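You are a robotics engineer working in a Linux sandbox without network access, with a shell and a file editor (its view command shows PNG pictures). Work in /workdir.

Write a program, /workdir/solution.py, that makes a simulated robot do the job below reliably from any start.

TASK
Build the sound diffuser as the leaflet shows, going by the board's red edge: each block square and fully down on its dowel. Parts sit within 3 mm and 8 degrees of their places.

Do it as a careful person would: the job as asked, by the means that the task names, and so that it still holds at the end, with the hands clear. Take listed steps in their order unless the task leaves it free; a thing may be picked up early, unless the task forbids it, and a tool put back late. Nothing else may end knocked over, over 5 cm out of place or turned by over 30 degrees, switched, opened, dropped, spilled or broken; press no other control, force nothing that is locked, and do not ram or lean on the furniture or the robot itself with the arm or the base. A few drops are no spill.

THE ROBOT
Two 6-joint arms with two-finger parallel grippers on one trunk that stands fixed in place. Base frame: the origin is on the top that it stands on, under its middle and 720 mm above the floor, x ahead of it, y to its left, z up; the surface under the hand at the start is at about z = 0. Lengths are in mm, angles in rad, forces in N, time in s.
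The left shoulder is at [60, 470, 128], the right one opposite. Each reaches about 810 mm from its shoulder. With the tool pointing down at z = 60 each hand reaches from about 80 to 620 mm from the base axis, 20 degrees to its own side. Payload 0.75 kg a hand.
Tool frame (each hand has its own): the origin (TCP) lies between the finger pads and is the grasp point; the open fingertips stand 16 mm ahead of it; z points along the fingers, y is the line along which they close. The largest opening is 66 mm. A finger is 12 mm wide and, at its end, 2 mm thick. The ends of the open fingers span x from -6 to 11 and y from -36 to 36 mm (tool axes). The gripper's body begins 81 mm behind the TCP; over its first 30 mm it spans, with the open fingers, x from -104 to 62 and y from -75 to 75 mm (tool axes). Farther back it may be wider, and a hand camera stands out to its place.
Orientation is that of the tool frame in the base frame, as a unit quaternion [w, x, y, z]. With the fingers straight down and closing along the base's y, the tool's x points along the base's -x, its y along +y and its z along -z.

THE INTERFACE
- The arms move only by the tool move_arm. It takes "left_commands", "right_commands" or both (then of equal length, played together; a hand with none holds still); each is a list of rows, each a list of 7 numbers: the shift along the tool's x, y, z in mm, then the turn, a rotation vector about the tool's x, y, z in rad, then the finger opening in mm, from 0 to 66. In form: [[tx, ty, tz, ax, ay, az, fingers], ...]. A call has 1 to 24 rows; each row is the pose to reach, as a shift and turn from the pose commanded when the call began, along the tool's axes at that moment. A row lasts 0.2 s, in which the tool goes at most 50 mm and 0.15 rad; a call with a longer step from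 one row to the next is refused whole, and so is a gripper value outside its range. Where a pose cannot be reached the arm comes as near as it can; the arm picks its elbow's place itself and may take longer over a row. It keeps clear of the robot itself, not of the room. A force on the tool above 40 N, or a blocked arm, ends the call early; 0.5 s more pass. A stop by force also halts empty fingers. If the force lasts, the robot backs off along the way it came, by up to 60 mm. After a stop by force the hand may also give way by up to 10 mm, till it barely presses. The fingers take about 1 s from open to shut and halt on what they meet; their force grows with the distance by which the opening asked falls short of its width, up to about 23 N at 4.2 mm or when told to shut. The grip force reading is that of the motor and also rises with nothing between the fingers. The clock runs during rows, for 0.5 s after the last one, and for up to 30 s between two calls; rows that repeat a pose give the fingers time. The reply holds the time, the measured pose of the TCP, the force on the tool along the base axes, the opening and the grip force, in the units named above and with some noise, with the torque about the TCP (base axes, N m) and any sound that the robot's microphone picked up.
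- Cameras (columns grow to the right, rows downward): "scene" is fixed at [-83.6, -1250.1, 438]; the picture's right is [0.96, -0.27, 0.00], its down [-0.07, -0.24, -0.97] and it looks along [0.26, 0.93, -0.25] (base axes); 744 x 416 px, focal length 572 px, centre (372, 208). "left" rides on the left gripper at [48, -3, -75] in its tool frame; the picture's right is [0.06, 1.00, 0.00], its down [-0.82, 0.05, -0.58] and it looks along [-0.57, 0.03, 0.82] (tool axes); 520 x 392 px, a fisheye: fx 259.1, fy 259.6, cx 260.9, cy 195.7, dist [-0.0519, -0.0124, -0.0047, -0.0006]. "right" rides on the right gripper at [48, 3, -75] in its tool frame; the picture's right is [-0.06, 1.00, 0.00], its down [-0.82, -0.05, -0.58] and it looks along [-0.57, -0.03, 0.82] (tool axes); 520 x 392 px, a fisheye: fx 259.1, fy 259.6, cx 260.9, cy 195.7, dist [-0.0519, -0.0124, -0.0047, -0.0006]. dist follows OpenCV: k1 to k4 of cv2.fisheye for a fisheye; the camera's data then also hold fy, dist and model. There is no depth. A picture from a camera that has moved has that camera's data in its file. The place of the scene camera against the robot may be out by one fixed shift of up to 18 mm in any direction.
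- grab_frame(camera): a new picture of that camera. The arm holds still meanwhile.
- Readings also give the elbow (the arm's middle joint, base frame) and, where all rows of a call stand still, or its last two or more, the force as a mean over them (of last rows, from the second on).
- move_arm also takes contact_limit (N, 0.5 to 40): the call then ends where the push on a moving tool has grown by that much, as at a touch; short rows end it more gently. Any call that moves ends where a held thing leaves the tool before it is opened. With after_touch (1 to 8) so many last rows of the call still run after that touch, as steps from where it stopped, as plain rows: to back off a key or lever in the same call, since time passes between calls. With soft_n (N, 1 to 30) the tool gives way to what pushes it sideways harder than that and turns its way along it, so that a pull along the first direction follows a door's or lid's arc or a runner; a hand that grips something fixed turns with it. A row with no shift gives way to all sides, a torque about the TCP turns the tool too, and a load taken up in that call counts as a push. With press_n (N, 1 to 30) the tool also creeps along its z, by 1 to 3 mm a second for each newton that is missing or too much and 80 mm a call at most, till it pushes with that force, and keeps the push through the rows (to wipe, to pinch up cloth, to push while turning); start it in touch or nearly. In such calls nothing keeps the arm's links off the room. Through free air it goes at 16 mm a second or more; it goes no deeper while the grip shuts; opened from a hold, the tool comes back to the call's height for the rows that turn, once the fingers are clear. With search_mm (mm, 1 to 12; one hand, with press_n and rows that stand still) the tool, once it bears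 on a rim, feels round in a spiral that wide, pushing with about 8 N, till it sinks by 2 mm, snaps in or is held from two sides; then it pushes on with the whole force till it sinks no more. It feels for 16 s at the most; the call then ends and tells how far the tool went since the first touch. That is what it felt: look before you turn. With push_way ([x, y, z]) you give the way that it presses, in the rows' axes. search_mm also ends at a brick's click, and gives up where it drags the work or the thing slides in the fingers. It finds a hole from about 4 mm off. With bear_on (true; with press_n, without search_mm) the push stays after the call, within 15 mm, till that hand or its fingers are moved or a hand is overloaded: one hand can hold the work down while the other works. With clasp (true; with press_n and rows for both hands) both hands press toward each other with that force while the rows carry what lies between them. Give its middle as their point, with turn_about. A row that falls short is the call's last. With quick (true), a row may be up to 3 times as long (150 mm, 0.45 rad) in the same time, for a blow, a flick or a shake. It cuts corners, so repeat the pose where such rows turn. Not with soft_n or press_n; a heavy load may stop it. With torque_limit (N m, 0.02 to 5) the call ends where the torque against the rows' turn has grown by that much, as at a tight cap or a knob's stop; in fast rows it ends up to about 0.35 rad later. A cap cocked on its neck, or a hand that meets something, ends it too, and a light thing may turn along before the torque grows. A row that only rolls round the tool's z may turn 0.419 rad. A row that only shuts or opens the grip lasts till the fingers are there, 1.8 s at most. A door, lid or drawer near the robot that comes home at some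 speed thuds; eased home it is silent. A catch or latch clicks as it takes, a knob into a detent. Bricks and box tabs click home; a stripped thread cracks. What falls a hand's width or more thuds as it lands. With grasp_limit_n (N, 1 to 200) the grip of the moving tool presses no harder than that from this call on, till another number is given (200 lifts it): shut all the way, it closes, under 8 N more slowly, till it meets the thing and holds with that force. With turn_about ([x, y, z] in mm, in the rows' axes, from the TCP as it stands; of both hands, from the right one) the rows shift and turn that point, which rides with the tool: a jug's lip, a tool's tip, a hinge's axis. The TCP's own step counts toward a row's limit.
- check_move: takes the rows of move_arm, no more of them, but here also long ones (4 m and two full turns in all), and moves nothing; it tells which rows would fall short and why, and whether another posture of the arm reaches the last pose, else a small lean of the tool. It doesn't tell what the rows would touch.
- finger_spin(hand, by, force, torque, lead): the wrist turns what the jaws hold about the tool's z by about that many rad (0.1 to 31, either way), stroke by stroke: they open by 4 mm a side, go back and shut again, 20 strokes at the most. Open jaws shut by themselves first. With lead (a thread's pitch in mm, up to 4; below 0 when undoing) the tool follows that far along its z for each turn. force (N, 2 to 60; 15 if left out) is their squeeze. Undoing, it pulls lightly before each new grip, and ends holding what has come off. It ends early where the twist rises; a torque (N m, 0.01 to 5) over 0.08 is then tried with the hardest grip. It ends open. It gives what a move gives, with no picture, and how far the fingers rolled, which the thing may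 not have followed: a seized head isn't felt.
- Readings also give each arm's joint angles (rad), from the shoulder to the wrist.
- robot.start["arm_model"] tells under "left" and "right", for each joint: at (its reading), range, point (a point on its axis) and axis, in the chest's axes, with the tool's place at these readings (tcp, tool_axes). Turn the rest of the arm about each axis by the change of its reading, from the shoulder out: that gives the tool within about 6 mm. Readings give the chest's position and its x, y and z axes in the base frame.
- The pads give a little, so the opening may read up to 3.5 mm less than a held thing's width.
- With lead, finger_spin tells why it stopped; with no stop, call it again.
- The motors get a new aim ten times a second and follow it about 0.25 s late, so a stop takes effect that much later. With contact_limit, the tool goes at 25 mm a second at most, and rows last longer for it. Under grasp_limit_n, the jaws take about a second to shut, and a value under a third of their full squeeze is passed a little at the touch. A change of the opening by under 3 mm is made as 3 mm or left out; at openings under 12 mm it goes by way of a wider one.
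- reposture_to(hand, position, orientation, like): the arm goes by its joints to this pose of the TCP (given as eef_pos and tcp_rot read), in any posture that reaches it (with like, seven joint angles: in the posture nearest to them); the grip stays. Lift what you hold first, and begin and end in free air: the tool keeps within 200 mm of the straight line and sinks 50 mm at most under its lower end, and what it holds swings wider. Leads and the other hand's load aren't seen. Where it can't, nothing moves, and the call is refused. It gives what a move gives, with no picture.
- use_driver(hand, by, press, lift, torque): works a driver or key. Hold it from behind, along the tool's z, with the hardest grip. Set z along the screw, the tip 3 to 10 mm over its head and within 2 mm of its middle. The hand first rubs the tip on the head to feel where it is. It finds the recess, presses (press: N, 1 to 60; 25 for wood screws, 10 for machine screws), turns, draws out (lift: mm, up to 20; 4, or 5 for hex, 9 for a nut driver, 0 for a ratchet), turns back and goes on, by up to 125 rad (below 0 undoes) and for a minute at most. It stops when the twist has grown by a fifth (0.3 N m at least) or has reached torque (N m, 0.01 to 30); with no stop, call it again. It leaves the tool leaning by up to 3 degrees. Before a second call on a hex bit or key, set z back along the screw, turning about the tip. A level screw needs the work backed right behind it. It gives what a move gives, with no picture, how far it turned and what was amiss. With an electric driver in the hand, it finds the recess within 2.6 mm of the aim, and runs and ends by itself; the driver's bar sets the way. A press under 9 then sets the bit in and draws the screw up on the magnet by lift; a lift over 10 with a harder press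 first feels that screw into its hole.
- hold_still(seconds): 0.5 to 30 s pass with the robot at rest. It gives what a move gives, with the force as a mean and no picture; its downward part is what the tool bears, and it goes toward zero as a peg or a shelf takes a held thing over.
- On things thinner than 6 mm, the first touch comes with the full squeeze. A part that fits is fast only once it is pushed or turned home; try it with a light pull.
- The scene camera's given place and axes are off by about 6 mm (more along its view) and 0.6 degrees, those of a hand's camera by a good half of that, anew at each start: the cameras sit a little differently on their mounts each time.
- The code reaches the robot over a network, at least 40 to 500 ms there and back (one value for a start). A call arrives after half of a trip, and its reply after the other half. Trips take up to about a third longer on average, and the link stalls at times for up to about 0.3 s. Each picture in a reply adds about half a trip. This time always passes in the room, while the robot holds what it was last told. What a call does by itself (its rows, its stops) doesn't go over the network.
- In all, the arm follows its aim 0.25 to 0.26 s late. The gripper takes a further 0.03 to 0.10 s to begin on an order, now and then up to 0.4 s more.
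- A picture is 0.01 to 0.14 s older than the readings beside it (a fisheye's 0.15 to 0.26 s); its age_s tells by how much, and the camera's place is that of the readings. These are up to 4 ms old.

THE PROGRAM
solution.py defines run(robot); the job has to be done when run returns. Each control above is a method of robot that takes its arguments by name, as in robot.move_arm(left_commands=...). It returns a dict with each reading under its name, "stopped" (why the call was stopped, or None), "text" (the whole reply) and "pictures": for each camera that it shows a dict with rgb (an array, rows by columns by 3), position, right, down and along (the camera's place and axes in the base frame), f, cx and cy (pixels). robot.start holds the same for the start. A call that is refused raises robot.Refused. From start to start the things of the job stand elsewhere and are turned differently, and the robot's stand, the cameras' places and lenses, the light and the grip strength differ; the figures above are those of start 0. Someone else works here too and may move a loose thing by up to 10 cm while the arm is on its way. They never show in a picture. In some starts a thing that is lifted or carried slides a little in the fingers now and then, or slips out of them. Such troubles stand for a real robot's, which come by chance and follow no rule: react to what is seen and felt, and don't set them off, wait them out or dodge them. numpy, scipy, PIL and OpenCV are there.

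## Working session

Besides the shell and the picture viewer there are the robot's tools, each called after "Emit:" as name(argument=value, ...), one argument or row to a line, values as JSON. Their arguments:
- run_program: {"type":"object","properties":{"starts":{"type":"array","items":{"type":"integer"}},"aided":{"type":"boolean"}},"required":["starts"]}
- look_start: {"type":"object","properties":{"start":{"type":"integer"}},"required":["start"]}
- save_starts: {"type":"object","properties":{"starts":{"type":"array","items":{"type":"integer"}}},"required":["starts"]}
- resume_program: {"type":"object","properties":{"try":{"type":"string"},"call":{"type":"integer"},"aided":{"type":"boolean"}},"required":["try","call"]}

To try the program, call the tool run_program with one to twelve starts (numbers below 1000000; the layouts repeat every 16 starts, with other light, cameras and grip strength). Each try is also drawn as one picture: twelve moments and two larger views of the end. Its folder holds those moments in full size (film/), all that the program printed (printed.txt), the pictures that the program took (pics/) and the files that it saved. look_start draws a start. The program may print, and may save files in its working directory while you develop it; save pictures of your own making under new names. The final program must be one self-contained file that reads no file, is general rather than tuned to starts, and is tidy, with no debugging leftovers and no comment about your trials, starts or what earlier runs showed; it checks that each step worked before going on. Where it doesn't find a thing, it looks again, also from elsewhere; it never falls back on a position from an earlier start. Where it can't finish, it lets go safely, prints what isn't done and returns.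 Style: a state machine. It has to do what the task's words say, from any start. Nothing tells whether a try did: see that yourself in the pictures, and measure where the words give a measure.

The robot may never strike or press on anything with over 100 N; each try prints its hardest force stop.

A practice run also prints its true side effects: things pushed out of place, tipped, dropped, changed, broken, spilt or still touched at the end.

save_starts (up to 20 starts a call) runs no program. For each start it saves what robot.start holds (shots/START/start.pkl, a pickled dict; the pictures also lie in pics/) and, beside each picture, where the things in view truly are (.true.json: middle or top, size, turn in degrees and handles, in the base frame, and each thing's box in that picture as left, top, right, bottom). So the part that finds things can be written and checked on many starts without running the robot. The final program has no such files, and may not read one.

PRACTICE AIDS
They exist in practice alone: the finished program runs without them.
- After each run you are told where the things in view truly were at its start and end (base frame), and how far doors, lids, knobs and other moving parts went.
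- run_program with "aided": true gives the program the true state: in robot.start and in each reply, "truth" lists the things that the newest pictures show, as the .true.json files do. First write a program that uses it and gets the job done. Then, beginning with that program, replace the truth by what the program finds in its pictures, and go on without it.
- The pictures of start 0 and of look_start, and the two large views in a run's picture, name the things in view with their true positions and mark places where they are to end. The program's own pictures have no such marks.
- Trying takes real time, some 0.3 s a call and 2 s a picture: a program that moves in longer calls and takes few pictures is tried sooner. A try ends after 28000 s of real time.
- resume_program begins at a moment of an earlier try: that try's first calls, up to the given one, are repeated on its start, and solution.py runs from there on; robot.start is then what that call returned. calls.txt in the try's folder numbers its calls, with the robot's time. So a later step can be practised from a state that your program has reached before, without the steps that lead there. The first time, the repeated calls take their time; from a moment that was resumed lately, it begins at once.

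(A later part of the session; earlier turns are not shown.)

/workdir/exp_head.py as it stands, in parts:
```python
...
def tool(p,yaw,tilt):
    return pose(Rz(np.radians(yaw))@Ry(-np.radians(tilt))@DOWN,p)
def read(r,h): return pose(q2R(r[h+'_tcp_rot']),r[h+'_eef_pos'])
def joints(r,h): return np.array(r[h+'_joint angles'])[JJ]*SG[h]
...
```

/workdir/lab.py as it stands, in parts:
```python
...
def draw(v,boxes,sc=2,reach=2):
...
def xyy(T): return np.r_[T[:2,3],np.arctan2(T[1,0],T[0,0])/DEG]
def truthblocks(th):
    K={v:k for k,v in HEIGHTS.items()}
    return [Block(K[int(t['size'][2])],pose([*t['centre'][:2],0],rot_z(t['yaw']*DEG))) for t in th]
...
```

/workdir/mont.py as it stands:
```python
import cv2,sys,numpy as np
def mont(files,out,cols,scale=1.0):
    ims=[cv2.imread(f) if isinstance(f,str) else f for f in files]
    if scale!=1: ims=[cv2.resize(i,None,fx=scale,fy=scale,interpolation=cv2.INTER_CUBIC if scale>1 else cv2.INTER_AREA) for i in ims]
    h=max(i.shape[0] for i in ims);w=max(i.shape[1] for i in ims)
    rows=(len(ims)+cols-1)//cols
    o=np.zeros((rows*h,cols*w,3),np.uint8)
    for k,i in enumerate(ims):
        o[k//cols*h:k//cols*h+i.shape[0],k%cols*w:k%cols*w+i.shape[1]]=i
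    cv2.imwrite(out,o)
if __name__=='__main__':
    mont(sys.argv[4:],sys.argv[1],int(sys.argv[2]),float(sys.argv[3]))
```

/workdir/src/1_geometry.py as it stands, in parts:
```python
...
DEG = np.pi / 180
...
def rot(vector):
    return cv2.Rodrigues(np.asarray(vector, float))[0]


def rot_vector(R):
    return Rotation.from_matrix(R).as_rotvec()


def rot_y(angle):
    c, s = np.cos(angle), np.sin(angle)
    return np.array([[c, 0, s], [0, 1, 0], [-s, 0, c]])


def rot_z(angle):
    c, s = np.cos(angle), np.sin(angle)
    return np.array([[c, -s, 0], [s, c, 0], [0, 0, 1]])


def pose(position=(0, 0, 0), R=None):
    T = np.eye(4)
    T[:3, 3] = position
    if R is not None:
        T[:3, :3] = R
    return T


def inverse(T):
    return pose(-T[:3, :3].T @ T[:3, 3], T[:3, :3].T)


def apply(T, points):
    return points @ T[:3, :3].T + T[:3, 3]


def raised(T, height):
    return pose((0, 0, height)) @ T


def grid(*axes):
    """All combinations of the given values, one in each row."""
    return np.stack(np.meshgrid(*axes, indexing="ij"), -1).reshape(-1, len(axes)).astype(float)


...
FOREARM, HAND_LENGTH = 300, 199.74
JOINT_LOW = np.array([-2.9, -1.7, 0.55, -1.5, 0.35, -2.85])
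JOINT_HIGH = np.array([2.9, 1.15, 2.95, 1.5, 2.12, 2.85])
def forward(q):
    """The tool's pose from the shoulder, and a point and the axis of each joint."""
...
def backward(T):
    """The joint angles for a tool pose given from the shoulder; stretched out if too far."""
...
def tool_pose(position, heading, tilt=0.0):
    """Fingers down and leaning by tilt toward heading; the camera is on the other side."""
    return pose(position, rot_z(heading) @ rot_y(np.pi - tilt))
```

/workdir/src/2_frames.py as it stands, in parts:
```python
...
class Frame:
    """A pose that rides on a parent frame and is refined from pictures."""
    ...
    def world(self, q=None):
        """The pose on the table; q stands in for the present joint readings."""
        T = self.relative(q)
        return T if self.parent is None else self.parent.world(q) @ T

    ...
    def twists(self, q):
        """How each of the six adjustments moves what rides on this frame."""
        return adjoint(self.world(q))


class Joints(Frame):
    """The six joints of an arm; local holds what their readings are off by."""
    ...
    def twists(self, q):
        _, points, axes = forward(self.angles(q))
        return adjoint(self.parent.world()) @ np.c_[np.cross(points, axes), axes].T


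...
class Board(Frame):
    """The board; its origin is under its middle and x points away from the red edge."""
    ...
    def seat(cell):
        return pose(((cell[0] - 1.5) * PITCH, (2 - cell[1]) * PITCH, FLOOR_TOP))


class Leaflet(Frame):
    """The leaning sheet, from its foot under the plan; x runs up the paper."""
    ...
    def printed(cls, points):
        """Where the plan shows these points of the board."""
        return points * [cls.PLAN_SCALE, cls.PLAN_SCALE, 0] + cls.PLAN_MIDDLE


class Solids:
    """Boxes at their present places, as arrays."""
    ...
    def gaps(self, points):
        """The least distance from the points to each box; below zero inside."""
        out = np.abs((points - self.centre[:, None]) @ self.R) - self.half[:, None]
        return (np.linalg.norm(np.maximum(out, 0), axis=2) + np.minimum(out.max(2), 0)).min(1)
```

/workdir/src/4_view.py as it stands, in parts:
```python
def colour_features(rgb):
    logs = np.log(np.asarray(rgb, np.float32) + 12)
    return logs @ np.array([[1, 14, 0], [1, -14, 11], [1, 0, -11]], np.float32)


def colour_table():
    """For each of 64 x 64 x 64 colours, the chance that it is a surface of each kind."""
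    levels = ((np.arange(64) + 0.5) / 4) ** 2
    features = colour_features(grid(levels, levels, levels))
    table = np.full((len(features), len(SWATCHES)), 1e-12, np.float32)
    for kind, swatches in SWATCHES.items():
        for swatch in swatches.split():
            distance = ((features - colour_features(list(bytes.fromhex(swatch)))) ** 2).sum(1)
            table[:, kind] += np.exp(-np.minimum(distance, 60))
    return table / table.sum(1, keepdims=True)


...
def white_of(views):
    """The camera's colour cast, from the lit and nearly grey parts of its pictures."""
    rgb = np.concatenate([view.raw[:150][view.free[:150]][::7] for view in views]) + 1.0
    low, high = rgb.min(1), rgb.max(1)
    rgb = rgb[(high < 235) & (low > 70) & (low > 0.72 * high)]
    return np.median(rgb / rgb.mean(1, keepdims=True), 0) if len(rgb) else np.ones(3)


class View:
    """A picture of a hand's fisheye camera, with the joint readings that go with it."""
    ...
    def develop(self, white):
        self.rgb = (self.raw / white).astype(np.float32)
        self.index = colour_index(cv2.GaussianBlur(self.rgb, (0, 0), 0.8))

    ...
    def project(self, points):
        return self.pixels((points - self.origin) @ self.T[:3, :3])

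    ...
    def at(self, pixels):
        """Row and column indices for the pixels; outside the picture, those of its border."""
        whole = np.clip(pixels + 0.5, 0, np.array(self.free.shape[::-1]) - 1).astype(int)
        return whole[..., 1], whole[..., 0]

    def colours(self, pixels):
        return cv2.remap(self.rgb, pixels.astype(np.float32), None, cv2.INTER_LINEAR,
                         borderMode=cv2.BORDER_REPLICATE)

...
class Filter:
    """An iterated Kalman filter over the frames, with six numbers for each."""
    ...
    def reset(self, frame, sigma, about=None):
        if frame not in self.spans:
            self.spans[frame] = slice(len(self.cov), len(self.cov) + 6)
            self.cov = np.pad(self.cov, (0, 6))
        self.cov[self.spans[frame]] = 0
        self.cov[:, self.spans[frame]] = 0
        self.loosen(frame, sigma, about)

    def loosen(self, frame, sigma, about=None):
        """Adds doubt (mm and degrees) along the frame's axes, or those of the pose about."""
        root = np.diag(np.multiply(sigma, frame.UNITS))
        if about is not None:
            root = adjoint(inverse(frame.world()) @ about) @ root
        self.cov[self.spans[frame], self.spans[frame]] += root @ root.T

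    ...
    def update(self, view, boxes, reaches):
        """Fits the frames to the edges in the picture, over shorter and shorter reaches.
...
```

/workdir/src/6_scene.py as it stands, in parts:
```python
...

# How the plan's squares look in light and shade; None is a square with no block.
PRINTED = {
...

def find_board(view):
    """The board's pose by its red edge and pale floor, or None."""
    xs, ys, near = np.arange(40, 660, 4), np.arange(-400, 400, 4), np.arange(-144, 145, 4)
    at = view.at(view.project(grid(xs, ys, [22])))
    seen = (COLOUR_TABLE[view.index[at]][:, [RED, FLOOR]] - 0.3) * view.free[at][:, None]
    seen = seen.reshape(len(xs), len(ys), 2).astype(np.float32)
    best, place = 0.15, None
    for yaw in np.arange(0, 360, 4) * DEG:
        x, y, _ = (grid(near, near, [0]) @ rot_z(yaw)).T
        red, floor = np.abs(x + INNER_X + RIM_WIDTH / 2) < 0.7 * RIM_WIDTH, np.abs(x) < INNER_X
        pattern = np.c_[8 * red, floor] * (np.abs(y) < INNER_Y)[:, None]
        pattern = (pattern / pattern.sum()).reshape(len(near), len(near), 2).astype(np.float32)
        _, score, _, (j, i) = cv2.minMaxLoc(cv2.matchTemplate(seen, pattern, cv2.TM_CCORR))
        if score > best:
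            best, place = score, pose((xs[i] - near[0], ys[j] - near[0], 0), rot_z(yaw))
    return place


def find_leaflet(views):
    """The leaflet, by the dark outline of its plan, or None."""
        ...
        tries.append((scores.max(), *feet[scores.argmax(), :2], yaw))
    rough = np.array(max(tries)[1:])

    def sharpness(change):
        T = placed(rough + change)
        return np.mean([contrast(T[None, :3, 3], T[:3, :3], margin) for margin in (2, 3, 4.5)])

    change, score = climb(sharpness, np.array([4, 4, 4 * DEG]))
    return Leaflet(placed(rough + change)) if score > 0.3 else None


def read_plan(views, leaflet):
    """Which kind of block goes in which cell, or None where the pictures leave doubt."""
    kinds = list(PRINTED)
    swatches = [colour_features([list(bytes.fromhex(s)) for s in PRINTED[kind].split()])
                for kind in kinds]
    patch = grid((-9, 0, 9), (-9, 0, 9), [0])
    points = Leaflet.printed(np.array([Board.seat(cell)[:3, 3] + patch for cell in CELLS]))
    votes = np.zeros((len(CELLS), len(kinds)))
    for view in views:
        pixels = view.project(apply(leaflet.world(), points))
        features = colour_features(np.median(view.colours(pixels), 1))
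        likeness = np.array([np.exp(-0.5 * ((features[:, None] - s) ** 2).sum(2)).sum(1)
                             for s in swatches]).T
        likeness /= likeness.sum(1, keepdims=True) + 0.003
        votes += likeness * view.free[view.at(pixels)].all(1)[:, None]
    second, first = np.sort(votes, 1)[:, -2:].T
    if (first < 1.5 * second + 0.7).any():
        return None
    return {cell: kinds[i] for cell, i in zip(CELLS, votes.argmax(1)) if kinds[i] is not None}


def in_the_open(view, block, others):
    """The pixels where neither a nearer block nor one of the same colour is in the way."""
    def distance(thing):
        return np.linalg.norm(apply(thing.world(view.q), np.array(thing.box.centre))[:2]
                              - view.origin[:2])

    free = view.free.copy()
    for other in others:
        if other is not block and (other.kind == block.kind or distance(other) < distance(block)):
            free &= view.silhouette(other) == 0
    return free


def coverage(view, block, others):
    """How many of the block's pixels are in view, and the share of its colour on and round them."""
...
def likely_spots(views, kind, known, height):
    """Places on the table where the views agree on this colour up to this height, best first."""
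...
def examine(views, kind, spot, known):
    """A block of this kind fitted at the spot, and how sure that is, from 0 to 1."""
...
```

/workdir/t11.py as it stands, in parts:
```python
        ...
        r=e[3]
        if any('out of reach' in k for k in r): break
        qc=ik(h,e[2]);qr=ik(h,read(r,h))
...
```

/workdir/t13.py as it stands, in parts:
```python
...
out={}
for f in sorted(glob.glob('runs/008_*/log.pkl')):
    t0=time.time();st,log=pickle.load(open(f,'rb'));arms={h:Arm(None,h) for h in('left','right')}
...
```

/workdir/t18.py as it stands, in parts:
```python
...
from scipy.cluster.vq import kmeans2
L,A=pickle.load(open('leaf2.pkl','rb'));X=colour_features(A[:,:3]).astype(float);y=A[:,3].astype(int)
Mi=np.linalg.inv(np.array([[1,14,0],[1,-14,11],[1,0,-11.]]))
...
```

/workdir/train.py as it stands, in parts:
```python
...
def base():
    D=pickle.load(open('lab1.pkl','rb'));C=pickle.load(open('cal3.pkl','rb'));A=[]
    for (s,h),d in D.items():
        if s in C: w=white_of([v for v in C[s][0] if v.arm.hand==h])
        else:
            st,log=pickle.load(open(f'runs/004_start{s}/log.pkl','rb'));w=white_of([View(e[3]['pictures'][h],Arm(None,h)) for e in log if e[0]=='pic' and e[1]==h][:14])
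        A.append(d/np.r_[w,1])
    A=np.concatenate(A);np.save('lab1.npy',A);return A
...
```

```bash
cd /workdir && cat > src/5_arm.py <<'E'


# ---------------------------------------------------------------- the arms

SAG = np.array([0, 3.7, 3.2, 13, 15, 0]) * 1e-5  # per mm of the hand's lever on each joint
FRICTION = np.array([6, 9.5, 9, 2.5, 3, 6.5]) * 1e-3  # how far each joint trails its aim
ROW_SHIFT, ROW_TURN = 42, 0.12
WRIST_REACH = 592
OPEN, SHUT = 56, 0


class Blocked(Exception):
    """A move was stopped or fell short."""


def sag(q):
    T, points, axes = forward(q)
    return SAG * (np.cross(points[3] + 80 * T[:3, 2] - points, [0, 0, -1]) * axes).sum(1)


def difference(now, goal):
    """The shift and turn, along the table's axes, from one pose to the other."""
    return np.r_[goal[:3, 3] - now[:3, 3], rot_vector(goal[:3, :3] @ now[:3, :3].T)]


class Arm:
    """One arm: its calibration, and moves that allow for its soft and sticky joints."""

    def __init__(self, robot, hand):
        self.robot, self.hand = robot, hand
        self.side = 1 if hand == "left" else -1
        self.shoulder = pose((60, 470 * self.side, 128))
        self.mount = pose((47.9, -2.88 * self.side, -74.9), rot_z(-0.06 * self.side)
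                          @ rot_y(-np.arctan2(0.575, 0.8182)) @ rot_z(np.pi / 2))
        self.base = Frame(self.shoulder)
        self.joints = Joints(self.base)
        self.tool = Frame(pose(), self.joints)
        self.camera = Frame(self.mount, self.tool)
        self.white = np.ones(3)
        self.width = self.opening = 66
        self.aim, self.way = np.zeros(6), np.zeros(6)
        self.force = np.zeros(3)

    def outlook(self, x, y, z, heading, tilt):
        """A tool pose from figures (mm and degrees) that are mirrored for the right arm."""
        return tool_pose((x, y * self.side, z), -heading * self.side * DEG, tilt * DEG)

    def picture(self):
        view = View(self.robot.grab_frame(camera=self.hand)["pictures"][self.hand], self)
        self.joints.read = view.q
        return view

    def note(self, reply):
        R = Rotation.from_quat(np.roll(reply[f"{self.hand}_tcp_rot"], -1)).as_matrix()
        self.joints.read = backward(inverse(self.shoulder) @ pose(reply[f"{self.hand}_eef_pos"], R))
        self.width = reply[f"{self.hand}_grip_width"]
        self.force = np.array(reply[f"{self.hand}_contact_force"])
        if reply.get("stopped") or any("out of reach" in key for key in reply):
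            self.aim = self.joints.read - sag(self.joints.read)
            raise Blocked(reply.get("stopped") or "out of reach")

    def solve(self, T):
        """The joint readings at which the tool truly has this pose."""
        return (backward(inverse(self.base.local) @ T @ inverse(self.tool.local))
                - self.joints.local)

    def leaned_into_reach(self, T):
        """The pose with the tool leaning outward as far as its distance calls for."""
        out = T[:3, 3] - self.base.local[:3, 3]
        lean = rot(np.cross(out, [0, 0, 1]) / np.hypot(*out[:2]) * 0.5 * DEG)
        for _ in range(100):
            if np.linalg.norm(out - HAND_LENGTH * T[:3, 2]) < WRIST_REACH:
                break
            T = pose(T[:3, 3], lean @ T[:3, :3])
        return T

    def reposture(self, T):
        """Goes to the pose by the joints; this also settles what the arm is aiming at."""
        aim = self.solve(self.leaned_into_reach(T))
        T = self.shoulder @ forward(aim)[0]
        signs = [-self.side, 1, 1, -self.side, 1, -self.side]
        reply = self.robot.reposture_to(
            hand=self.hand, position=T[:3, 3].tolist(), like=np.insert(aim * signs, 2, 0).tolist(),
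            orientation=np.roll(Rotation.from_matrix(T[:3, :3]).as_quat(), 1).tolist())
        self.aim = aim
        self.note(reply)

    def send(self, aims):
        """Plays these joint aims, one to a row, or to more rows where a step is long."""
        path = []
        for last, aim in zip([self.aim, *aims], aims):
            step = np.linalg.norm(difference(forward(last)[0], forward(aim)[0]).reshape(2, 3), axis=1)
            path.extend(np.linspace(last, aim, 2 + int(max(step / (48, 0.14))))[1:])
        for first in range(0, len(path), 24):
            part, origin = path[first:first + 24], inverse(forward(self.aim)[0])
            rows = [[*difference(pose(), origin @ forward(aim)[0]).tolist(), self.opening]
                    for aim in part]
            reply = self.robot.move_arm(**{f"{self.hand}_commands": rows})
            self.aim = part[-1]
            self.note(reply)

    def set_fingers(self, opening):
        rows = 2 + int(abs(opening - self.width) / 14)
        self.opening = opening
        self.send([self.aim] * rows)

    def line(self, start, end, shares):
        """Poses along a straight line; the wrist turns the way that its joints allow."""
        first, last = (self.solve(self.leaned_into_reach(T)) for T in (start, end))
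        small = np.linalg.norm(difference(start, end)[:2]) < 30 and abs(last[5] - first[5]) < 1
        return [self.leaned_into_reach(pose(
            start[:3, 3] + share * (end - start)[:3, 3],
            rot(share * difference(start, end)[3:]) @ start[:3, :3] if small
            else self.tool.world(first + share * (last - first))[:3, :3])) for share in shares]

    def travel(self, *stations, pace=1.0):
        """Moves the tool straight from pose to pose, easing in and out at each."""
        start, mark, aims = self.tool.world(), self.joints.read, []
        for end in stations:
            shares = np.linspace(0, 1, 9)
            rough = self.line(start, end, shares)
            steps = np.array([difference(*pair).reshape(2, 3) for pair in zip(rough, rough[1:])])
            rows = (np.linalg.norm(steps, axis=2) / (ROW_SHIFT, ROW_TURN)).max(1).sum() / pace
            ramp = [0.15, 0.45]
            strides = np.r_[ramp, np.ones(max(0, int(np.ceil(rows - 1.3)))), ramp[::-1], 0.06]
            for T in self.line(start, end, np.cumsum(strides) / strides.sum()):
                q = self.solve(T)
                moved = np.abs(q - mark) > 0.002
                self.way, mark = np.where(moved, (np.sign(q - mark), q), (self.way, mark))
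                aims.append(q - sag(q) + 0.8 * FRICTION * self.way)
            start = end
        self.send(aims)

    def nudge(self, now, goal):
        """A short move that takes a pose riding on the tool from now toward goal.

        The large joints stick, so they rest wherever the wrist can do the work for them.
        """
        J = self.joints.twists(None)
        J[:3] += np.cross(J[3:].T, now[:3, 3]).T
        weight = np.array([3, 3, 1, 60, 60, 150])
        J, wanted = J * weight[:, None], difference(now, goal) * weight
        choices = []
        for waist, shoulder, elbow, roll in itertools.product((0, 1), repeat=4):
            used = np.array([waist, shoulder, elbow, 1, 1, roll])
            change = np.linalg.lstsq(J * used, wanted, rcond=1e-9)[0] * used
            bother = used @ [1.5, 0.3, 0.1, 0, 0, 0.1] + (change * self.way < 0) @ [1, 4, 2, 0, 0, 1]
            choices.append((((J @ change - wanted) ** 2).sum() + bother, change))
        change = min(choices, key=lambda choice: choice[0])[1]
        q = self.joints.read
        way = np.where(np.abs(change) > 0.0006, np.sign(change), self.way)
        start = self.aim + 0.75 * FRICTION * (way - self.way)
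        end = start + change - sag(q + change) + sag(q)
        self.way = way
        rows = 2 + int(np.linalg.norm(difference(now, goal)[:3]) / 4)
        self.send(np.linspace(start, end, rows + 1)[1:])

    def steer(self, frame, goal, within, height_within=2.0):
        """Nudges till the frame, which rides on the tool, is at the goal."""
        for _ in range(8):
            off = difference(frame.world(), goal)
            if np.hypot(*off[:2]) < within and abs(off[2]) < height_within \
                    and abs(off[5]) < 2 * within * DEG:
                return True
            self.nudge(frame.world(), goal)
        return False
E
python - <<'E'
s=open('/workdir/src/6_scene.py').read()
i=s.index("# How the plan's squares");j=s.index('def find_board')
s=s[:i]+'''# How the plan's squares look in shade and light.
PRINTED = {
    YELLOW: "412f1a 533c21 906a3a a67f42 ba9650",
    BLUE: "1a1c20 222628 333f49 3d4d63",
    ORANGE: "482414 6a301c 8f4129 af4f2f",
    BROWN: "1e120f 2b1d1a 4b3b37 524039",
}


'''+s[j:]
i=s.index("def read_plan");j=s.index('def in_the_open')
s=s[:i]+'''def find_dowels(views, board):
    """The cells where a dowel stands out from the floor on both its sides."""
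    points = apply(board.world(), np.array([raised(Board.seat(cell), 10)[:3, 3] for cell in CELLS]))
    votes = np.zeros(len(CELLS))
    for view in views:
        side = np.cross(points - view.origin, [0, 0, 1])
        side *= 2 * DOWEL_RADIUS / np.linalg.norm(side, axis=1, keepdims=True)
        pixels = view.project(np.stack([points, points - side, points + side], 1))
        features = colour_features(view.colours(pixels))
        contrast = np.linalg.norm(features[:, 1:] - features[:, :1], axis=2).min(1)
        votes += (np.minimum(contrast, 2) - 1) * view.free[view.at(pixels)].all(1)
    return [cell for cell, vote in zip(CELLS, votes) if vote > 0]


def read_plan(views, leaflet, cells):
    """Which kind of block goes in each of the cells, or None where the pictures leave doubt."""
    def look_of(view, points):
        pixels = view.project(apply(leaflet.world(), Leaflet.printed(points)))
        return colour_features(np.median(view.colours(pixels), 1)), view.free[view.at(pixels)].all(1)

    edges = grid(np.array([-1, 1]) * (INNER_X + RIM_WIDTH / 2), range(-80, 81, 20), [0])
    redness = sum((look[0, 1] - look[1, 1]) * seen.all()
                  for look, seen in (look_of(view, edges.reshape(2, -1, 3)) for view in views))
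    patch = grid((-9, 0, 9), (-9, 0, 9), [0])
    squares = np.array([Board.seat(cell)[:3, 3] + patch for cell in cells]) * np.sign(redness)
    votes = np.zeros((len(cells), len(PRINTED)))
    for view in views:
        look, seen = look_of(view, squares)
        likeness = np.array([np.exp(-0.5 * ((look[:, None] - swatch_features(s)) ** 2).sum(2)).sum(1)
                             for s in PRINTED.values()]).T
        votes += likeness / (likeness.sum(1, keepdims=True) + 0.003) * seen[:, None]
    second, first = np.sort(votes, 1)[:, -2:].T
    if not redness or (first < 1.5 * second + 0.7).any():
        return None
    return {cell: list(PRINTED)[i] for cell, i in zip(cells, votes.argmax(1))}


'''+s[j:]
open('/workdir/src/6_finding.py','w').write(s)
s=open('/workdir/src/4_view.py').read()
s=s.replace('''def colour_table():''','''def swatch_features(swatches):
    return colour_features([list(bytes.fromhex(swatch)) for swatch in swatches.split()])


def colour_table():''').replace('''        for swatch in swatches.split():
            distance = ((features - colour_features(list(bytes.fromhex(swatch)))) ** 2).sum(1)
            table[:, kind] += np.exp(-np.minimum(distance, 60))
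''','''        for swatch in swatch_features(swatches):
            table[:, kind] += np.exp(-np.minimum(((features - swatch) ** 2).sum(1), 60))
''')
open('/workdir/src/4_view.py','w').write(s)
E
rm src/6_scene.py
cat > src/7_scene.py <<'E'


# ---------------------------------------------------------------- what is where

ROOM = Frame(pose())
FIXTURES = [Box(GREY, ROOM, (350, 0, -50), (900, 900, 50)),  # the table
            Box(GREY, ROOM, (770, 0, 300), (50, 900, 300)),  # the wall behind it
            Box(GREY, ROOM, (0, 0, 300), (25, 25, 300))]  # the robot's trunk
WIDE, NORMAL, NARROW = (16, 12, 8, 5, 3, 2), (8, 5, 3, 2, 2), (4, 2, 2)
JITTER = [0.3, 0.3, 0.3, 0.07, 0.07, 0.07]


class Scene:
    """The board, the leaflet and the blocks, kept up to date together with the calibration."""

    def __init__(self, arms):
        self.filter = Filter()
        self.board = self.leaflet = None
        self.cells, self.plan, self.blocks = CELLS, {}, []
        self.fit, self.expected = Counter(), Counter()
        for arm in arms:
            self.filter.reset(arm.base, [5, 5, 2, 0.4, 0.4, 1.2])
            self.filter.reset(arm.joints, [0, 0.5, 0.5, 4, 1.5, 4])
            self.filter.reset(arm.camera, [3, 3, 3, 0.4, 0.4, 0.4])

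    def placed(self):
        return {block.cell: block for block in self.blocks if block.cell}

    def loose(self):
        return [block for block in self.blocks if block.parent is None]

    def open_cells(self):
        return [cell for cell in self.cells if cell not in self.placed()]

    def missing(self):
        return Counter(self.plan.values()) - Counter(block.kind for block in self.blocks)

    def boxes(self, without=None):
        return (self.board.boxes(self.open_cells()) + ([self.leaflet.box()] if self.leaflet else [])
                + [block.box for block in self.blocks if block is not without])

    def obstacles(self, without=None):
        return Solids(self.boxes(without) + FIXTURES)

    def observe(self, view, reaches=NORMAL):
        """Refines the calibration and all that the picture shows."""
        view.arm.tool.local = pose()
        self.filter.reset(view.arm.tool, JITTER)
        self.filter.loosen(view.arm.joints, [0.02, 0.02, 0.02, 0.05, 0.05, 0.05])
        for block in self.loose():
            self.filter.loosen(block, [0.3, 0.3, 0, 0, 0, 0.5])
        self.fit, self.expected = self.filter.update(view, self.boxes(), reaches)

    def agreement(self, *frames):
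        """The share of these things' edges that the last picture showed where expected."""
        return sum(self.fit[f] for f in frames) / (sum(self.expected[f] for f in frames) + 1)

    def board_agreement(self):
        return self.agreement(self.board, *self.placed().values())

    def put(self, block, parent, local, sigma, about=None):
        """Notes that the block now rides on this parent: a tool, the board, or None."""
        if block not in self.blocks:
            self.blocks.append(block)
        block.parent, block.local, block.cell = parent, local, None
        self.filter.reset(block, sigma, about)

    def forget(self, block):
        self.blocks.remove(block)
        self.filter.remove(block)

    def sight_board(self, views):
        """The board's pose as one arm's views give it, or None; the filter is left as it was."""
        for first in views:
            place = find_board(first)
            if place is None:
                continue
            saved, board = self.filter.save(), Board(place)
            self.filter.reset(board, [50, 50, 0, 0, 0, 20])
            for view in [first, *views]:
                self.filter.reset(view.arm.tool, JITTER)
                fit, expected = self.filter.update(view, board.boxes(CELLS), WIDE)
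            self.filter.restore(saved)
            if fit[board] > 0.5 * expected[board]:
                return board.local
        return None

    def calibrate(self, views, sightings):
        """Brings the arms to agree on the board, given where each of them saw it."""
        first, last = list(sightings.values())[0], list(sightings.values())[-1]
        half = difference(first, last) / 2
        self.board = Board(pose(first[:3, 3] + half[:3], rot(half[3:]) @ first[:3, :3]))
        self.filter.reset(self.board, [50, 50, 0, 0, 0, 20])
        for arm, place in sightings.items():
            arm.base.local = self.board.local @ inverse(place) @ arm.base.local
        self.review(views, WIDE)
        self.cells = find_dowels(views, self.board)

    def review(self, views, reaches):
        for view in views:
            self.observe(view, reaches)
        for view in views:
            view.arm.tool.local = pose()
            view.place()

    def discover(self, views):
        """Looks in the views for the blocks that the plan needs and that aren't known."""
        for kind in sorted(self.missing(), reverse=True):
            for spot in likely_spots(views, kind, self.blocks, HEIGHTS[kind])[:10]:
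                if not self.missing()[kind]:
                    break
                block, sureness = examine(views, kind, spot, self.blocks)
                middle = apply(block.world(), np.array([block.box.centre]))
                if sureness > 0.48 and self.obstacles().gaps(middle).min() > 12:
                    self.put(block, None, block.local, [5, 5, 0, 0, 0, 8])

    def drop_vanished(self, view):
        """Forgets the loose blocks that should be in the picture and aren't; True if any."""
        gone = []
        for block in self.loose():
            area, on, _ = coverage(view, block, self.blocks)
            if area > 600 and on < 0.45 and self.agreement(block) < 0.35:
                gone.append(block)
        for block in gone:
            self.forget(block)
        return bool(gone)
E
cat > src/8_planning.py <<'E'


# ---------------------------------------------------------------- planning

Grip = namedtuple("Grip", "tilt depth")
Move = namedtuple("Move", "cost arm block hold goal cell")
GRIPS = [Grip(tilt * DEG, depth) for tilt in (0, 10, 20, 28, -12) for depth in (6, 15)]
QUARTERS = [pose(R=rot_z(k * np.pi / 2)) for k in range(4)]
RELAY_COST = 4


def hold_of(block, grip):
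    """The tool's pose in the frame of a block that it holds with this grip."""
    return tool_pose((0, 0, block.height - grip.depth), 0, grip.tilt)


def hand_points(opening):
    """Points over the fingers, the gripper's body and the cameras, in the tool's frame."""
    sections = [(16, -3, 10, 3), (0, -6, 14, 8), (-12, -9, 18, 12), (-25, -12, 22, 16),
                (-38, -16, 26, 20), (-50, -20, 30, 26), (-62, -23, 30, 40)]
    finger = np.concatenate([grid(np.linspace(low, high, 3), np.linspace(0, out, 3), [z])
                             for z, low, high, out in sections]) + [0, opening / 2, 0]
    return np.r_[finger, finger * [1, -1, 1],
                 grid(range(-30, 31, 15), range(-75, 76, 15), [-78]),
                 grid(range(-104, -30, 15), range(-30, 31, 15), [-81, -125]),
                 grid((34, 48, 62), (-18, 0, 18), [-60, -90])]


HAND = hand_points(OPEN)


def awkwardness(arm, T, obstacles, rise):
    """What it costs to bring the tool straight down to T from rise above; inf if it can't be."""
    q = np.array([arm.solve(raised(T, height)) for height in (0, rise)])
    slack = min((q - JOINT_LOW).min(), (JOINT_HIGH - q).min())
    if slack < 0:
        return np.inf
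    gap = obstacles.gaps(apply(T, HAND)).min()
    if gap < 2.5:
        return np.inf
    return 6 / min(gap, 25) + 0.15 / (slack + 0.1) + 0.1 * abs(q[0, 5])


def grip_cost(block, grip):
    """Leaning hides the foot of a tall block from the camera, and a deep grip is firmer."""
    return (grip.tilt / DEG / 22) ** 4 * block.height / 100 + 0.4 * (grip.depth < 10)


def best_turn(arm, place, hold, obstacles, rise):
    """The cheapest of the four quarter turns of a hold on a block at this place, with its cost."""
    return min(((awkwardness(arm, place @ turn @ hold, obstacles, rise), turn) for turn in QUARTERS),
               key=lambda choice: choice[0])


def neighbours(scene, cell):
    """The placed blocks round a cell, each with the way in which it lies."""
    return [(np.subtract(other, cell), block) for other, block in scene.placed().items()
            if np.abs(np.subtract(other, cell)).max() == 1]


class Planner:
    """Chooses which block goes where, with which hand and grip."""

    def __init__(self, scene, arms):
        self.scene, self.arms = scene, arms

    def pickings(self, block):
        """For each arm and grip that can take the block: the cost and the quarter turn."""
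        return self.ways(block, block.world(), 25)

    def settings(self, block, cell):
        """The same for setting the block into the cell."""
        rise = max([DOWEL_LENGTH] + [other.height for _, other in neighbours(self.scene, cell)])
        return self.ways(block, raised(self.scene.board.world() @ Board.seat(cell), 4), rise + 4)

    def ways(self, block, place, rise):
        obstacles = self.scene.obstacles(without=block)
        ways = {(arm, grip): best_turn(arm, place, hold_of(block, grip), obstacles, rise)
                for arm in self.arms for grip in GRIPS}
        return {key: way for key, way in ways.items() if np.isfinite(way[0])}

    @staticmethod
    def joined(block, pickings, settings, place, parent=None, cell=None):
        """The cheapest move that picks and sets with one arm and grip, or None."""
        moves = []
        for arm, grip in (key for key in pickings if key in settings):
            (first, taken), (second, given) = pickings[arm, grip], settings[arm, grip]
            moves.append(Move(first + second + grip_cost(block, grip), arm, block,
                              taken @ hold_of(block, grip),
                              Frame(place @ given @ inverse(taken), parent), cell))
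        return min(moves, key=lambda move: move.cost, default=None)

    def free_places(self, block):
        """Poses on the table with room around them, those between the arms first."""
        obstacles = Solids(self.scene.boxes() + FIXTURES[1:])
        spots = grid(range(110, 480, 20), range(-300, 301, 20), [0])
        room = np.array([obstacles.gaps(spot + [[0, 0, 15]]).min() for spot in spots])
        order = np.argsort(np.hypot(spots[:, 0] - 60, 470 + np.abs(spots[:, 1]))
                           - 3 * np.minimum(room, 75))
        return [pose(spots[i], rot_z(yaw * DEG)) for i in order if room[i] > 45 for yaw in (0, 45)]

    def relay(self, block, pickings, settings=None):
        """A move to a free place, if given one from which one of the settings can follow."""
        moves = []
        for place in self.free_places(block)[:60]:
            there = self.ways(block, place, 25)
            move = self.joined(block, pickings, there, place)
            onward = self.joined(block, there, there if settings is None else settings, place)
            if move and onward:
                moves.append(move._replace(cost=move.cost + onward.cost))
            if len(moves) == 6:
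                break
        return min(moves, key=lambda move: move.cost, default=None)

    def next_move(self, kind):
        """The next move toward placing the blocks of this kind, or None."""
        scene = self.scene
        blocks = [block for block in scene.loose() if block.kind == kind]
        cells = [cell for cell in scene.open_cells() if scene.plan[cell] == kind]
        if not blocks:
            return None
        pickings = [self.pickings(block) for block in blocks]
        settings = [self.settings(blocks[0], cell) for cell in cells]
        moves, costs = {}, np.zeros((len(blocks), len(cells)))
        for (i, block), (j, cell) in itertools.product(enumerate(blocks), enumerate(cells)):
            move = self.joined(block, pickings[i], settings[j], Board.seat(cell), scene.board, cell)
            costs[i, j] = RELAY_COST + min([cost + grip_cost(block, grip) for (_, grip), (cost, _)
                                            in settings[j].items()], default=100)
            if move and move.cost < costs[i, j]:
                moves[i, j], costs[i, j] = move, move.cost
        pairs = sorted(zip(*linear_sum_assignment(costs)), key=lambda pair: costs[pair])
        for i, j in pairs:
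            move = moves.get((i, j)) or self.relay(blocks[i], pickings[i], settings[j])
            if move:
                return move
        return self.make_room(blocks[pairs[0][0]])

    def make_room(self, block):
        """A move that takes a near neighbour of the block out of the way, or None."""
        def distance(other):
            return np.linalg.norm(difference(block.world(), other.world())[:2])

        for other in sorted(self.scene.loose(), key=distance)[1:4]:
            move = self.relay(other, self.pickings(other)) if distance(other) < 120 else None
            if move:
                return move
        return None

    def route(self, arm, end, held=None):
        """Stations that take the hand up, clear across and down to the end."""
        obstacles, start, points = self.scene.obstacles(without=held), arm.tool.world(), HAND
        if held:
            outline = grid(*[(-1, 0, 1)] * 2, np.linspace(-1, 1, 5)) * held.box.half
            points = np.r_[HAND, apply(held.local, outline + held.box.centre)]
        choices = []
        for height, detour in itertools.product(range(70, 290, 20), (0, 90, 180)):
            over = [raised(T, max(0, height - T[2, 3])) for T in (start, end)]
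            if detour:
                over.insert(1, pose((-detour, 0, 0)) @ arm.line(*over, [0.5])[0])
            choices.append((height + detour, over))
        best = -np.inf, None
        for _, over in sorted(choices, key=lambda choice: choice[0]):
            gap = min(obstacles.gaps(apply(T, points)).min() for pair in zip(over, over[1:])
                      for T in arm.line(*pair, np.linspace(0, 1, 14)))
            best = max(best, (gap, over), key=lambda choice: choice[0])
            if gap > 25:
                break
        over = [T for T in best[1]
                if min(np.abs(T - start).max(), np.abs(T - end).max()) > 1]
        return [*over, end]
E
python - <<'E'
s=open('/workdir/src/4_view.py').read()
s=s.replace('''    def loosen(self, frame, sigma, about=None):''','''    def remove(self, frame):
        span = self.spans.pop(frame)
        self.cov = np.delete(np.delete(self.cov, span, 0), span, 1)
        self.spans = {other: slice(6 * i, 6 * i + 6) for i, other in enumerate(self.spans)}

    def save(self):
        return dict(self.spans), self.cov.copy(), [frame.local for frame in self.spans]

    def restore(self, saved):
        self.spans, self.cov = dict(saved[0]), saved[1].copy()
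        for frame, local in zip(self.spans, saved[2]):
            frame.local = local

    def loosen(self, frame, sigma, about=None):''')
open('/workdir/src/4_view.py','w').write(s)
s=open('/workdir/src/7_scene.py').read()
s=s.replace('''            self.filter.reset(arm.camera, [3, 3, 3, 0.4, 0.4, 0.4])
''','''            self.filter.reset(arm.tool, JITTER)
            self.filter.reset(arm.camera, [3, 3, 3, 0.4, 0.4, 0.4])
''')
open('/workdir/src/7_scene.py','w').write(s)
E
cat > t21.py <<'E'
from lab import *
out={}
for f in sorted(glob.glob('runs/008_*/log.pkl')):
    t0=time.time();st,log=pickle.load(open(f,'rb'));arms={h:Arm(None,h) for h in('left','right')}
    V=[View(e[4]['pictures'][e[0]],arms[e[0]]) for e in log];S=Scene(arms.values());si={}
    K=(0,1,2,12,3,5)
    for h,a in arms.items():
        vs=[v for v in V if v.arm is a];a.white=white_of(vs)
        for v in vs: v.develop(a.white)
        si[a]=S.sight_board([vs[k] for k in K])
    S.calibrate([V[k+o] for k in K for o in(0,14)],si)
    for v in V: v.place()
    vs=[V[k+o] for k in(0,1,2,3,4,5) for o in(0,14)];S.leaflet=find_leaflet(vs);S.plan=read_plan(vs,S.leaflet,S.cells)
    S.discover(V);S.review(V,WIDE);S.review(V,NARROW)
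    E=[]
    for t in truthblocks(st['truth']):
        d=min((xyy(b.local)-xyy(t.local) for b in S.blocks if t.kind==b.kind),key=lambda d:np.hypot(*d[:2]));E.append([np.hypot(*d[:2]),abs((d[2]+45)%90-45)])
    print(f[-10:-8],''.join('YBON-'[S.plan.get(c,4)] for c in CELLS),len(S.blocks),np.max(E,0),xyy(S.board.local),round(time.time()-t0),end=' ');t0=time.time()
    P=Planner(S,list(arms.values()));o=''
    for n in range(30):
        if not S.open_cells(): break
        m=P.next_move(min(S.plan[c] for c in S.open_cells()))
        if m is None: o+=' FAIL';break
        t=np.arccos(-m.hold[2,2])/DEG
        o+=' %s%s%s%.0f%s:%.0f'%('YBON'[m.block.kind],m.arm.hand[0],'' if m.cell else '*',t,'d' if m.block.height-m.hold[2,3]>10 else '',m.cost)
        S.put(m.block,m.goal.parent,m.goal.local,[1]*6);m.block.cell=m.cell
    print(round(time.time()-t0),'\n  ',o)
E
OMP_NUM_THREADS=1 python t21.py
```

```text
17 BON-BYNBYOO-ONYBNYOB 18 [11.17  1.92] [345.43  -5.19  -0.8 ] 13 4 
    Yr0:3 Yl0:3 Yr12:3 Yl12:3 Br12d:1 Bl0d:1 Br0d:1 Br10d:2 Bl12:2 Ol0d:1 Ol0d:1 Or12d:1 Ol12d:2 Ol*0d:3 Or10d:1 Nr10d:1 Nl10d:2 Nr12:2 Nr20:4Traceback (most recent call last):
  File "/workdir/t21.py", line 13, in <module>
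    vs=[V[k+o] for k in(0,1,2,3,4,5) for o in(0,14)];S.leaflet=find_leaflet(vs);S.plan=read_plan(vs,S.leaflet,S.cells)
                                                                                       ~~~~~~~~~^^^^^^^^^^^^^^^^^^^^^^
  File "/workdir/src/6_finding.py", line 88, in read_plan
    redness = sum((look[0, 1] - look[1, 1]) * seen.all()
                  for look, seen in (look_of(view, edges.reshape(2, -1, 3)) for view in views))
  File "/workdir/src/6_finding.py", line 89, in <genexpr>
    for look, seen in (look_of(view, edges.reshape(2, -1, 3)) for view in views))
                      ^^^^^^^^^^^^^^^^^^^^^^^^^^^^^^^^^^^^^^^^^^^^^^^^^^^^^^^^^^
  File "/workdir/src/6_finding.py", line 89, in <genexpr>
    for look, seen in (look_of(view, edges.reshape(2, -1, 3)) for view in views))
                       ~~~~~~~^^^^^^^^^^^^^^^^^^^^^^^^^^^^^^^
  File "/workdir/src/6_finding.py", line 84, in look_of
    pixels = view.project(apply(leaflet.world(), Leaflet.printed(points)))
                                ^^^^^^^^^^^^^
AttributeError: 'NoneType' object has no attribute 'world'
```

```bash
cd /workdir && cat > t22.py <<'E'
from lab import *
exec(open('src/6_finding.py').read().replace("    return Leaflet(placed(rough","    print('leaf',rough,change,score,end=' ')\n    return Leaflet(placed(rough"))
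for f in sorted(glob.glob('runs/008_*/log.pkl')):
    t0=time.time();st,log=pickle.load(open(f,'rb'));arms={h:Arm(None,h) for h in('left','right')}
    V=[View(e[4]['pictures'][e[0]],arms[e[0]]) for e in log];S=Scene(arms.values());si={}
    K=(0,1,2,12,3,5)
    for h,a in arms.items():
        vs=[v for v in V if v.arm is a];a.white=white_of(vs)
        for v in vs: v.develop(a.white)
        si[a]=S.sight_board([vs[k] for k in K])
    S.calibrate([V[k+o] for k in K for o in(0,14)],si)
    for v in V: v.place()
    vs=[V[k+o] for k in(0,1,2,3,4,5) for o in(0,14)];S.leaflet=find_leaflet(vs)
    print(f[-10:-8],xyy(S.board.local),[(a.joints.local/DEG).round(1) for a in arms.values()],len(S.cells))
    if f[-10:-8]=='18': mont([draw(V[k],S.boxes(),1) for k in(3,4,17,18)],'v/a.png',2)
print({k:xyy(l.local) for k,l in pickle.load(open('leaf2.pkl','rb'))[0].items()})
E
OMP_NUM_THREADS=1 python t22.py 2>&1 | tail -14
```

```text
leaf [ 518. -148.    0.] [-2.01 -1.76  0.05] 0.6404008534015753 17 [345.52  -5.38  -0.82] [array([ 0. , -0.2, -0.2, -0.7,  2.2, -2.1]), array([-0. , -0.1,  0.1, -1.8, -0.1, -1.1])] 18
leaf [584.   -16.    -0.26] [ 2.3   2.76 -0.07] 0.17628437597237837 18 [351.77 -39.65  -0.64] [array([ 0. , -0. ,  0.2,  0. ,  0. ,  0.5]), array([ 0. , -0.4, -0.6,  2.9, -1.9, -2.4])] 13
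leaf [476. -58.   0.] [-3.39  0.58 -0.03] 0.6978098823174822 19 [344.24  -4.5   -0.82] [array([ 0. , -0.1,  0.3, -0.7,  1.5,  1.2]), array([ 0. , -0. , -0. , -4.3, -0.2, -2.7])] 18
leaf [ 482.   -148.     -0.13] [ 0.02 -5.28  0.03] 0.5948827331198077 20 [348.78  48.75  -0.1 ] [array([-0. , -0.1,  0. ,  0.4, -2. ,  0.8]), array([-0. , -0. ,  0.1,  0.1,  1.5,  2.7])] 18
leaf [ 494.   -232.     -0.13] [-4.51  1.25  0.04] 0.522693338360576 21 [340.68 -53.07  -0.41] [array([ 0. , -0. ,  0.3, -1.1,  0.3,  1.8]), array([ 0. , -0.1,  0.4, -2.9,  0.8, -3.5])] 18
leaf [518.  20.   0.] [-1.76 -2.01 -0.02] 0.6309551503634357 22 [344.18 102.46   0.47] [array([ 0. , -0.3, -0.3, -2.2,  0.2, -0.6]), array([-0. ,  0.1, -0. ,  2.9, -0.2,  2.1])] 18
leaf [482. -76.   0.] [-0.75  0.98  0.02] 0.7196045806025131 24 [345.83 -53.84  -0.4 ] [array([ 0. , -0.2,  0.1, -1.5,  0.6, -4.1]), array([ 0. , -0.3,  0. ,  0.5,  0.5,  0.5])] 18
leaf [ 524. -100.    0.] [-5.56  3.68 -0.01] 0.36251642660159583 25 [358.73   9.07   1.6 ] [array([ 0.1, -0.6, -0.7,  4.8,  1.4, -5.8]), array([ 0. ,  0. ,  0. , -3.8,  0.1, -1. ])] 18
leaf [524. -76.   0.] [-3.54  4.94 -0.04] 0.6854408956963005 26 [353.76   1.77   0.44] [array([ 0. , -0.1,  0.2,  2.4,  0.8, -0.3]), array([-0. , -0. ,  0.2, -1.1, -2.6,  1.5])] 18
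leaf [548.   -82.     0.13] [2.66 0.8  0.01] 0.1368519615968801 27 [406.3   54.83  -0.87] [array([ 0. , -0.6, -0. ,  7.3, -1.1, -0.4]), array([-0. , -0.2, -0.4,  1.1,  2.2, -0.2])] 1
leaf [506.  56.   0.] [-0.03  2.11 -0.01] 0.7266708461135725 29 [350.1   99.83  -0.04] [array([ 0. , -0.1, -0.4,  0.7,  0.4, -1.3]), array([-0. ,  0. ,  0. , -1.4,  0.9, -0.2])] 18
leaf [ 530. -130.    0.] [-1.74 -1.27 -0.01] 0.6321750449201532 30 [353.81  -4.33  -0.34] [array([ 0. , -0.2,  0.4, -1.9,  0.3,  0.1]), array([-0. ,  0.1,  0.3, -3.2, -3.1, -0.2])] 18
{'17': array([ 519.02, -143.07,    3.59]), '18': array([ 534.18, -176.41,   -0.97]), '19': array([477.16, -50.2 ,  -1.04]), '20': array([ 481.61, -151.86,   -5.5 ]), '21': array([ 497.33, -227.39,   -3.92]), '22': array([517.79,  14.04,  -1.6 ]), '24': array([483.05, -70.59,   1.23]), '25': array([ 502.99, -108.32,   -3.43]), '26': array([516.07, -72.63,  -3.3 ]), '27': array([534.66, -74.59,  -0.2 ]), '29': array([504.35,  57.97,  -0.12]), '30': array([ 523.03, -126.97,   -0.68])}
```

```bash
cd /workdir && python - <<'E'
s=open('/workdir/src/7_scene.py').read()
i=s.index('    def sight_board');j=s.index('    def calibrate')
s=s[:i]+'''    def sight_board(self, views):
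        """The board's pose as one arm's views give it, or None; roughly calibrates that arm."""
        for first in views:
            first.place()
            place = find_board(first)
            if place is None:
                continue
            saved, board = self.filter.save(), Board(place)
            self.filter.reset(board, [50, 50, 0, 0, 0, 20])
            shares = []
            for view in [first, *views]:
                view.arm.tool.local = pose()
                self.filter.reset(view.arm.tool, JITTER)
                self.fit, self.expected = self.filter.update(view, board.boxes(CELLS), WIDE)
                shares.append(self.agreement(board))
            self.filter.restore(saved, keep_poses=np.mean(shares) > 0.5)
            if np.mean(shares) > 0.5:
                return board.local
        return None

'''+s[j:]
open('/workdir/src/7_scene.py','w').write(s)
s=open('/workdir/src/4_view.py').read()
s=s.replace('''    def restore(self, saved):
        self.spans, self.cov = dict(saved[0]), saved[1].copy()
        for frame, local in zip(self.spans, saved[2]):
            frame.local = local
''','''    def restore(self, saved, keep_poses=False):
        self.spans, self.cov = dict(saved[0]), saved[1].copy()
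        if not keep_poses:
            for frame, local in zip(self.spans, saved[2]):
                frame.local = local
''')
open('/workdir/src/4_view.py','w').write(s)
E
OMP_NUM_THREADS=1 python t21.py
```

```text
17 BON-BYNBYOO-ONYBNYOB 18 [12.06  1.91] [344.73  -5.85  -0.79] 9 4 
    Yr0:3 Yl0:3 Yr12:3 Yl12:3 Br12d:1 Bl0d:1 Br0d:1 Br10d:2 Bl12:2 Ol0d:1 Ol0d:1 Or12d:1 Ol12d:2 Ol*0d:3 Or10d:1 Nr10d:1 Nl10d:2 Nr12:2 Nr20:4Traceback (most recent call last):
  File "/workdir/t21.py", line 14, in <module>
    S.discover(V);S.review(V,WIDE);S.review(V,NARROW)
    ~~~~~~~~~~^^^
  File "/workdir/src/7_scene.py", line 113, in discover
    for kind in sorted(self.missing(), reverse=True):
                       ~~~~~~~~~~~~^^
  File "/workdir/src/7_scene.py", line 37, in missing
    return Counter(self.plan.values()) - Counter(block.kind for block in self.blocks)
                   ^^^^^^^^^^^^^^^^
AttributeError: 'NoneType' object has no attribute 'values'
```

```bash
cd /workdir && OMP_NUM_THREADS=1 python t22.py 2>&1 | tail -14 | cut -c1-200 | head -12
```

```text
leaf [ 518. -148.    0.] [-3.25 -1.77  0.05] 0.6410328350445865 17 [344.63  -6.04  -0.85] [array([ 0. , -0.3, -0.2, -0.6,  2.3, -2.2]), array([-0. , -0.2,  0.2, -1.7, -0.1, -1.1])] 18
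leaf [ 542. -166.    0.] [-1.22  1.33 -0.03] 0.3895767053055676 18 [349.33 -41.85   0.84] [array([ 0. , -0. ,  0.4, -0. , -0.2,  0.3]), array([-0. , -0.6, -0.4,  4.7, -1.5, -3.8])] 18
leaf [470. -58.   0.] [-0.4   1.29 -0.02] 0.6977420324385796 19 [341.    -3.69  -0.79] [array([ 0. , -0.1,  0.4, -0.6,  1.5,  1.2]), array([ 0. , -0.1, -0.1, -4.3, -0.2, -2.7])] 18
leaf [ 482.   -154.     -0.13] [-0.    0.69  0.02] 0.5940217662813839 20 [348.51  48.05  -0.16] [array([-0. , -0.2,  0.1,  0.4, -2.1,  0.8]), array([-0. , -0.1,  0.1,  0.1,  1.6,  2.7])] 18
leaf [ 488.   -226.     -0.13] [ 0.67 -1.66  0.05] 0.5217545423612601 21 [338.64 -50.36  -0.16] [array([ 0. , -0. ,  0.4, -1. ,  0.3,  1.8]), array([ 0. , -0.3,  0.5, -2.9,  0.8, -3.5])] 18
leaf [518.  14.   0.] [ 0.96  3.02 -0.02] 0.6301486241469304 22 [346.63 101.92   0.39] [array([ 0. , -0.6, -0.2, -2.1,  0.1, -0.6]), array([-0. ,  0.1, -0.1,  2.9, -0.2,  2.1])] 18
leaf [482. -76.   0.] [-0.25  0.81  0.02] 0.7211262611481111 24 [346.56 -54.04  -0.37] [array([ 0. , -0.2,  0.1, -1.5,  0.7, -4.1]), array([ 0. , -0.5,  0.1,  0.5,  0.5,  0.5])] 18
leaf [ 518. -106.    0.] [ 1.23  4.08 -0.03] 0.6798991212307515 25 [362.43   3.93   1.04] [array([ 0. , -0.7,  0.7,  2.7, -0.2, -0.7]), array([-0. ,  0.1,  0.1, -3.9,  0. , -0.7])] 18
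leaf [518. -76.   0.] [-0.11  4.01 -0.05] 0.6871669834667476 26 [351.41   0.81   0.32] [array([ 0. , -0.1,  0.2,  2.5,  0.7, -0.3]), array([-0. , -0.3,  0.3, -1.1, -2.7,  1.6])] 18
leaf [536. -70.   0.] [ 1.01 -0.61  0.  ] 0.665139756536491 27 [349.85  53.33   0.55] [array([ 0. , -0. ,  0.3,  3.3,  0.2, -3.4]), array([-0. , -0.4,  0.3,  0.8,  1. , -0.9])] 18
leaf [506.  56.   0.] [-0.17  3.24 -0.01] 0.7270056724146162 29 [349.7  100.66   0.05] [array([ 0. , -0.4, -0.4,  0.8,  0.4, -1.3]), array([-0. , -0. , -0. , -1.4,  0.9, -0.2])] 18
leaf [ 524. -130.    0.] [ 3.57 -1.31 -0.01] 0.6309531872443165 30 [352.88  -3.85  -0.38] [array([ 0. , -0.4,  0.6, -1.9,  0.1,  0.1]), array([-0. ,  0. ,  0.3, -3.2, -3. , -0.1])] 18
```

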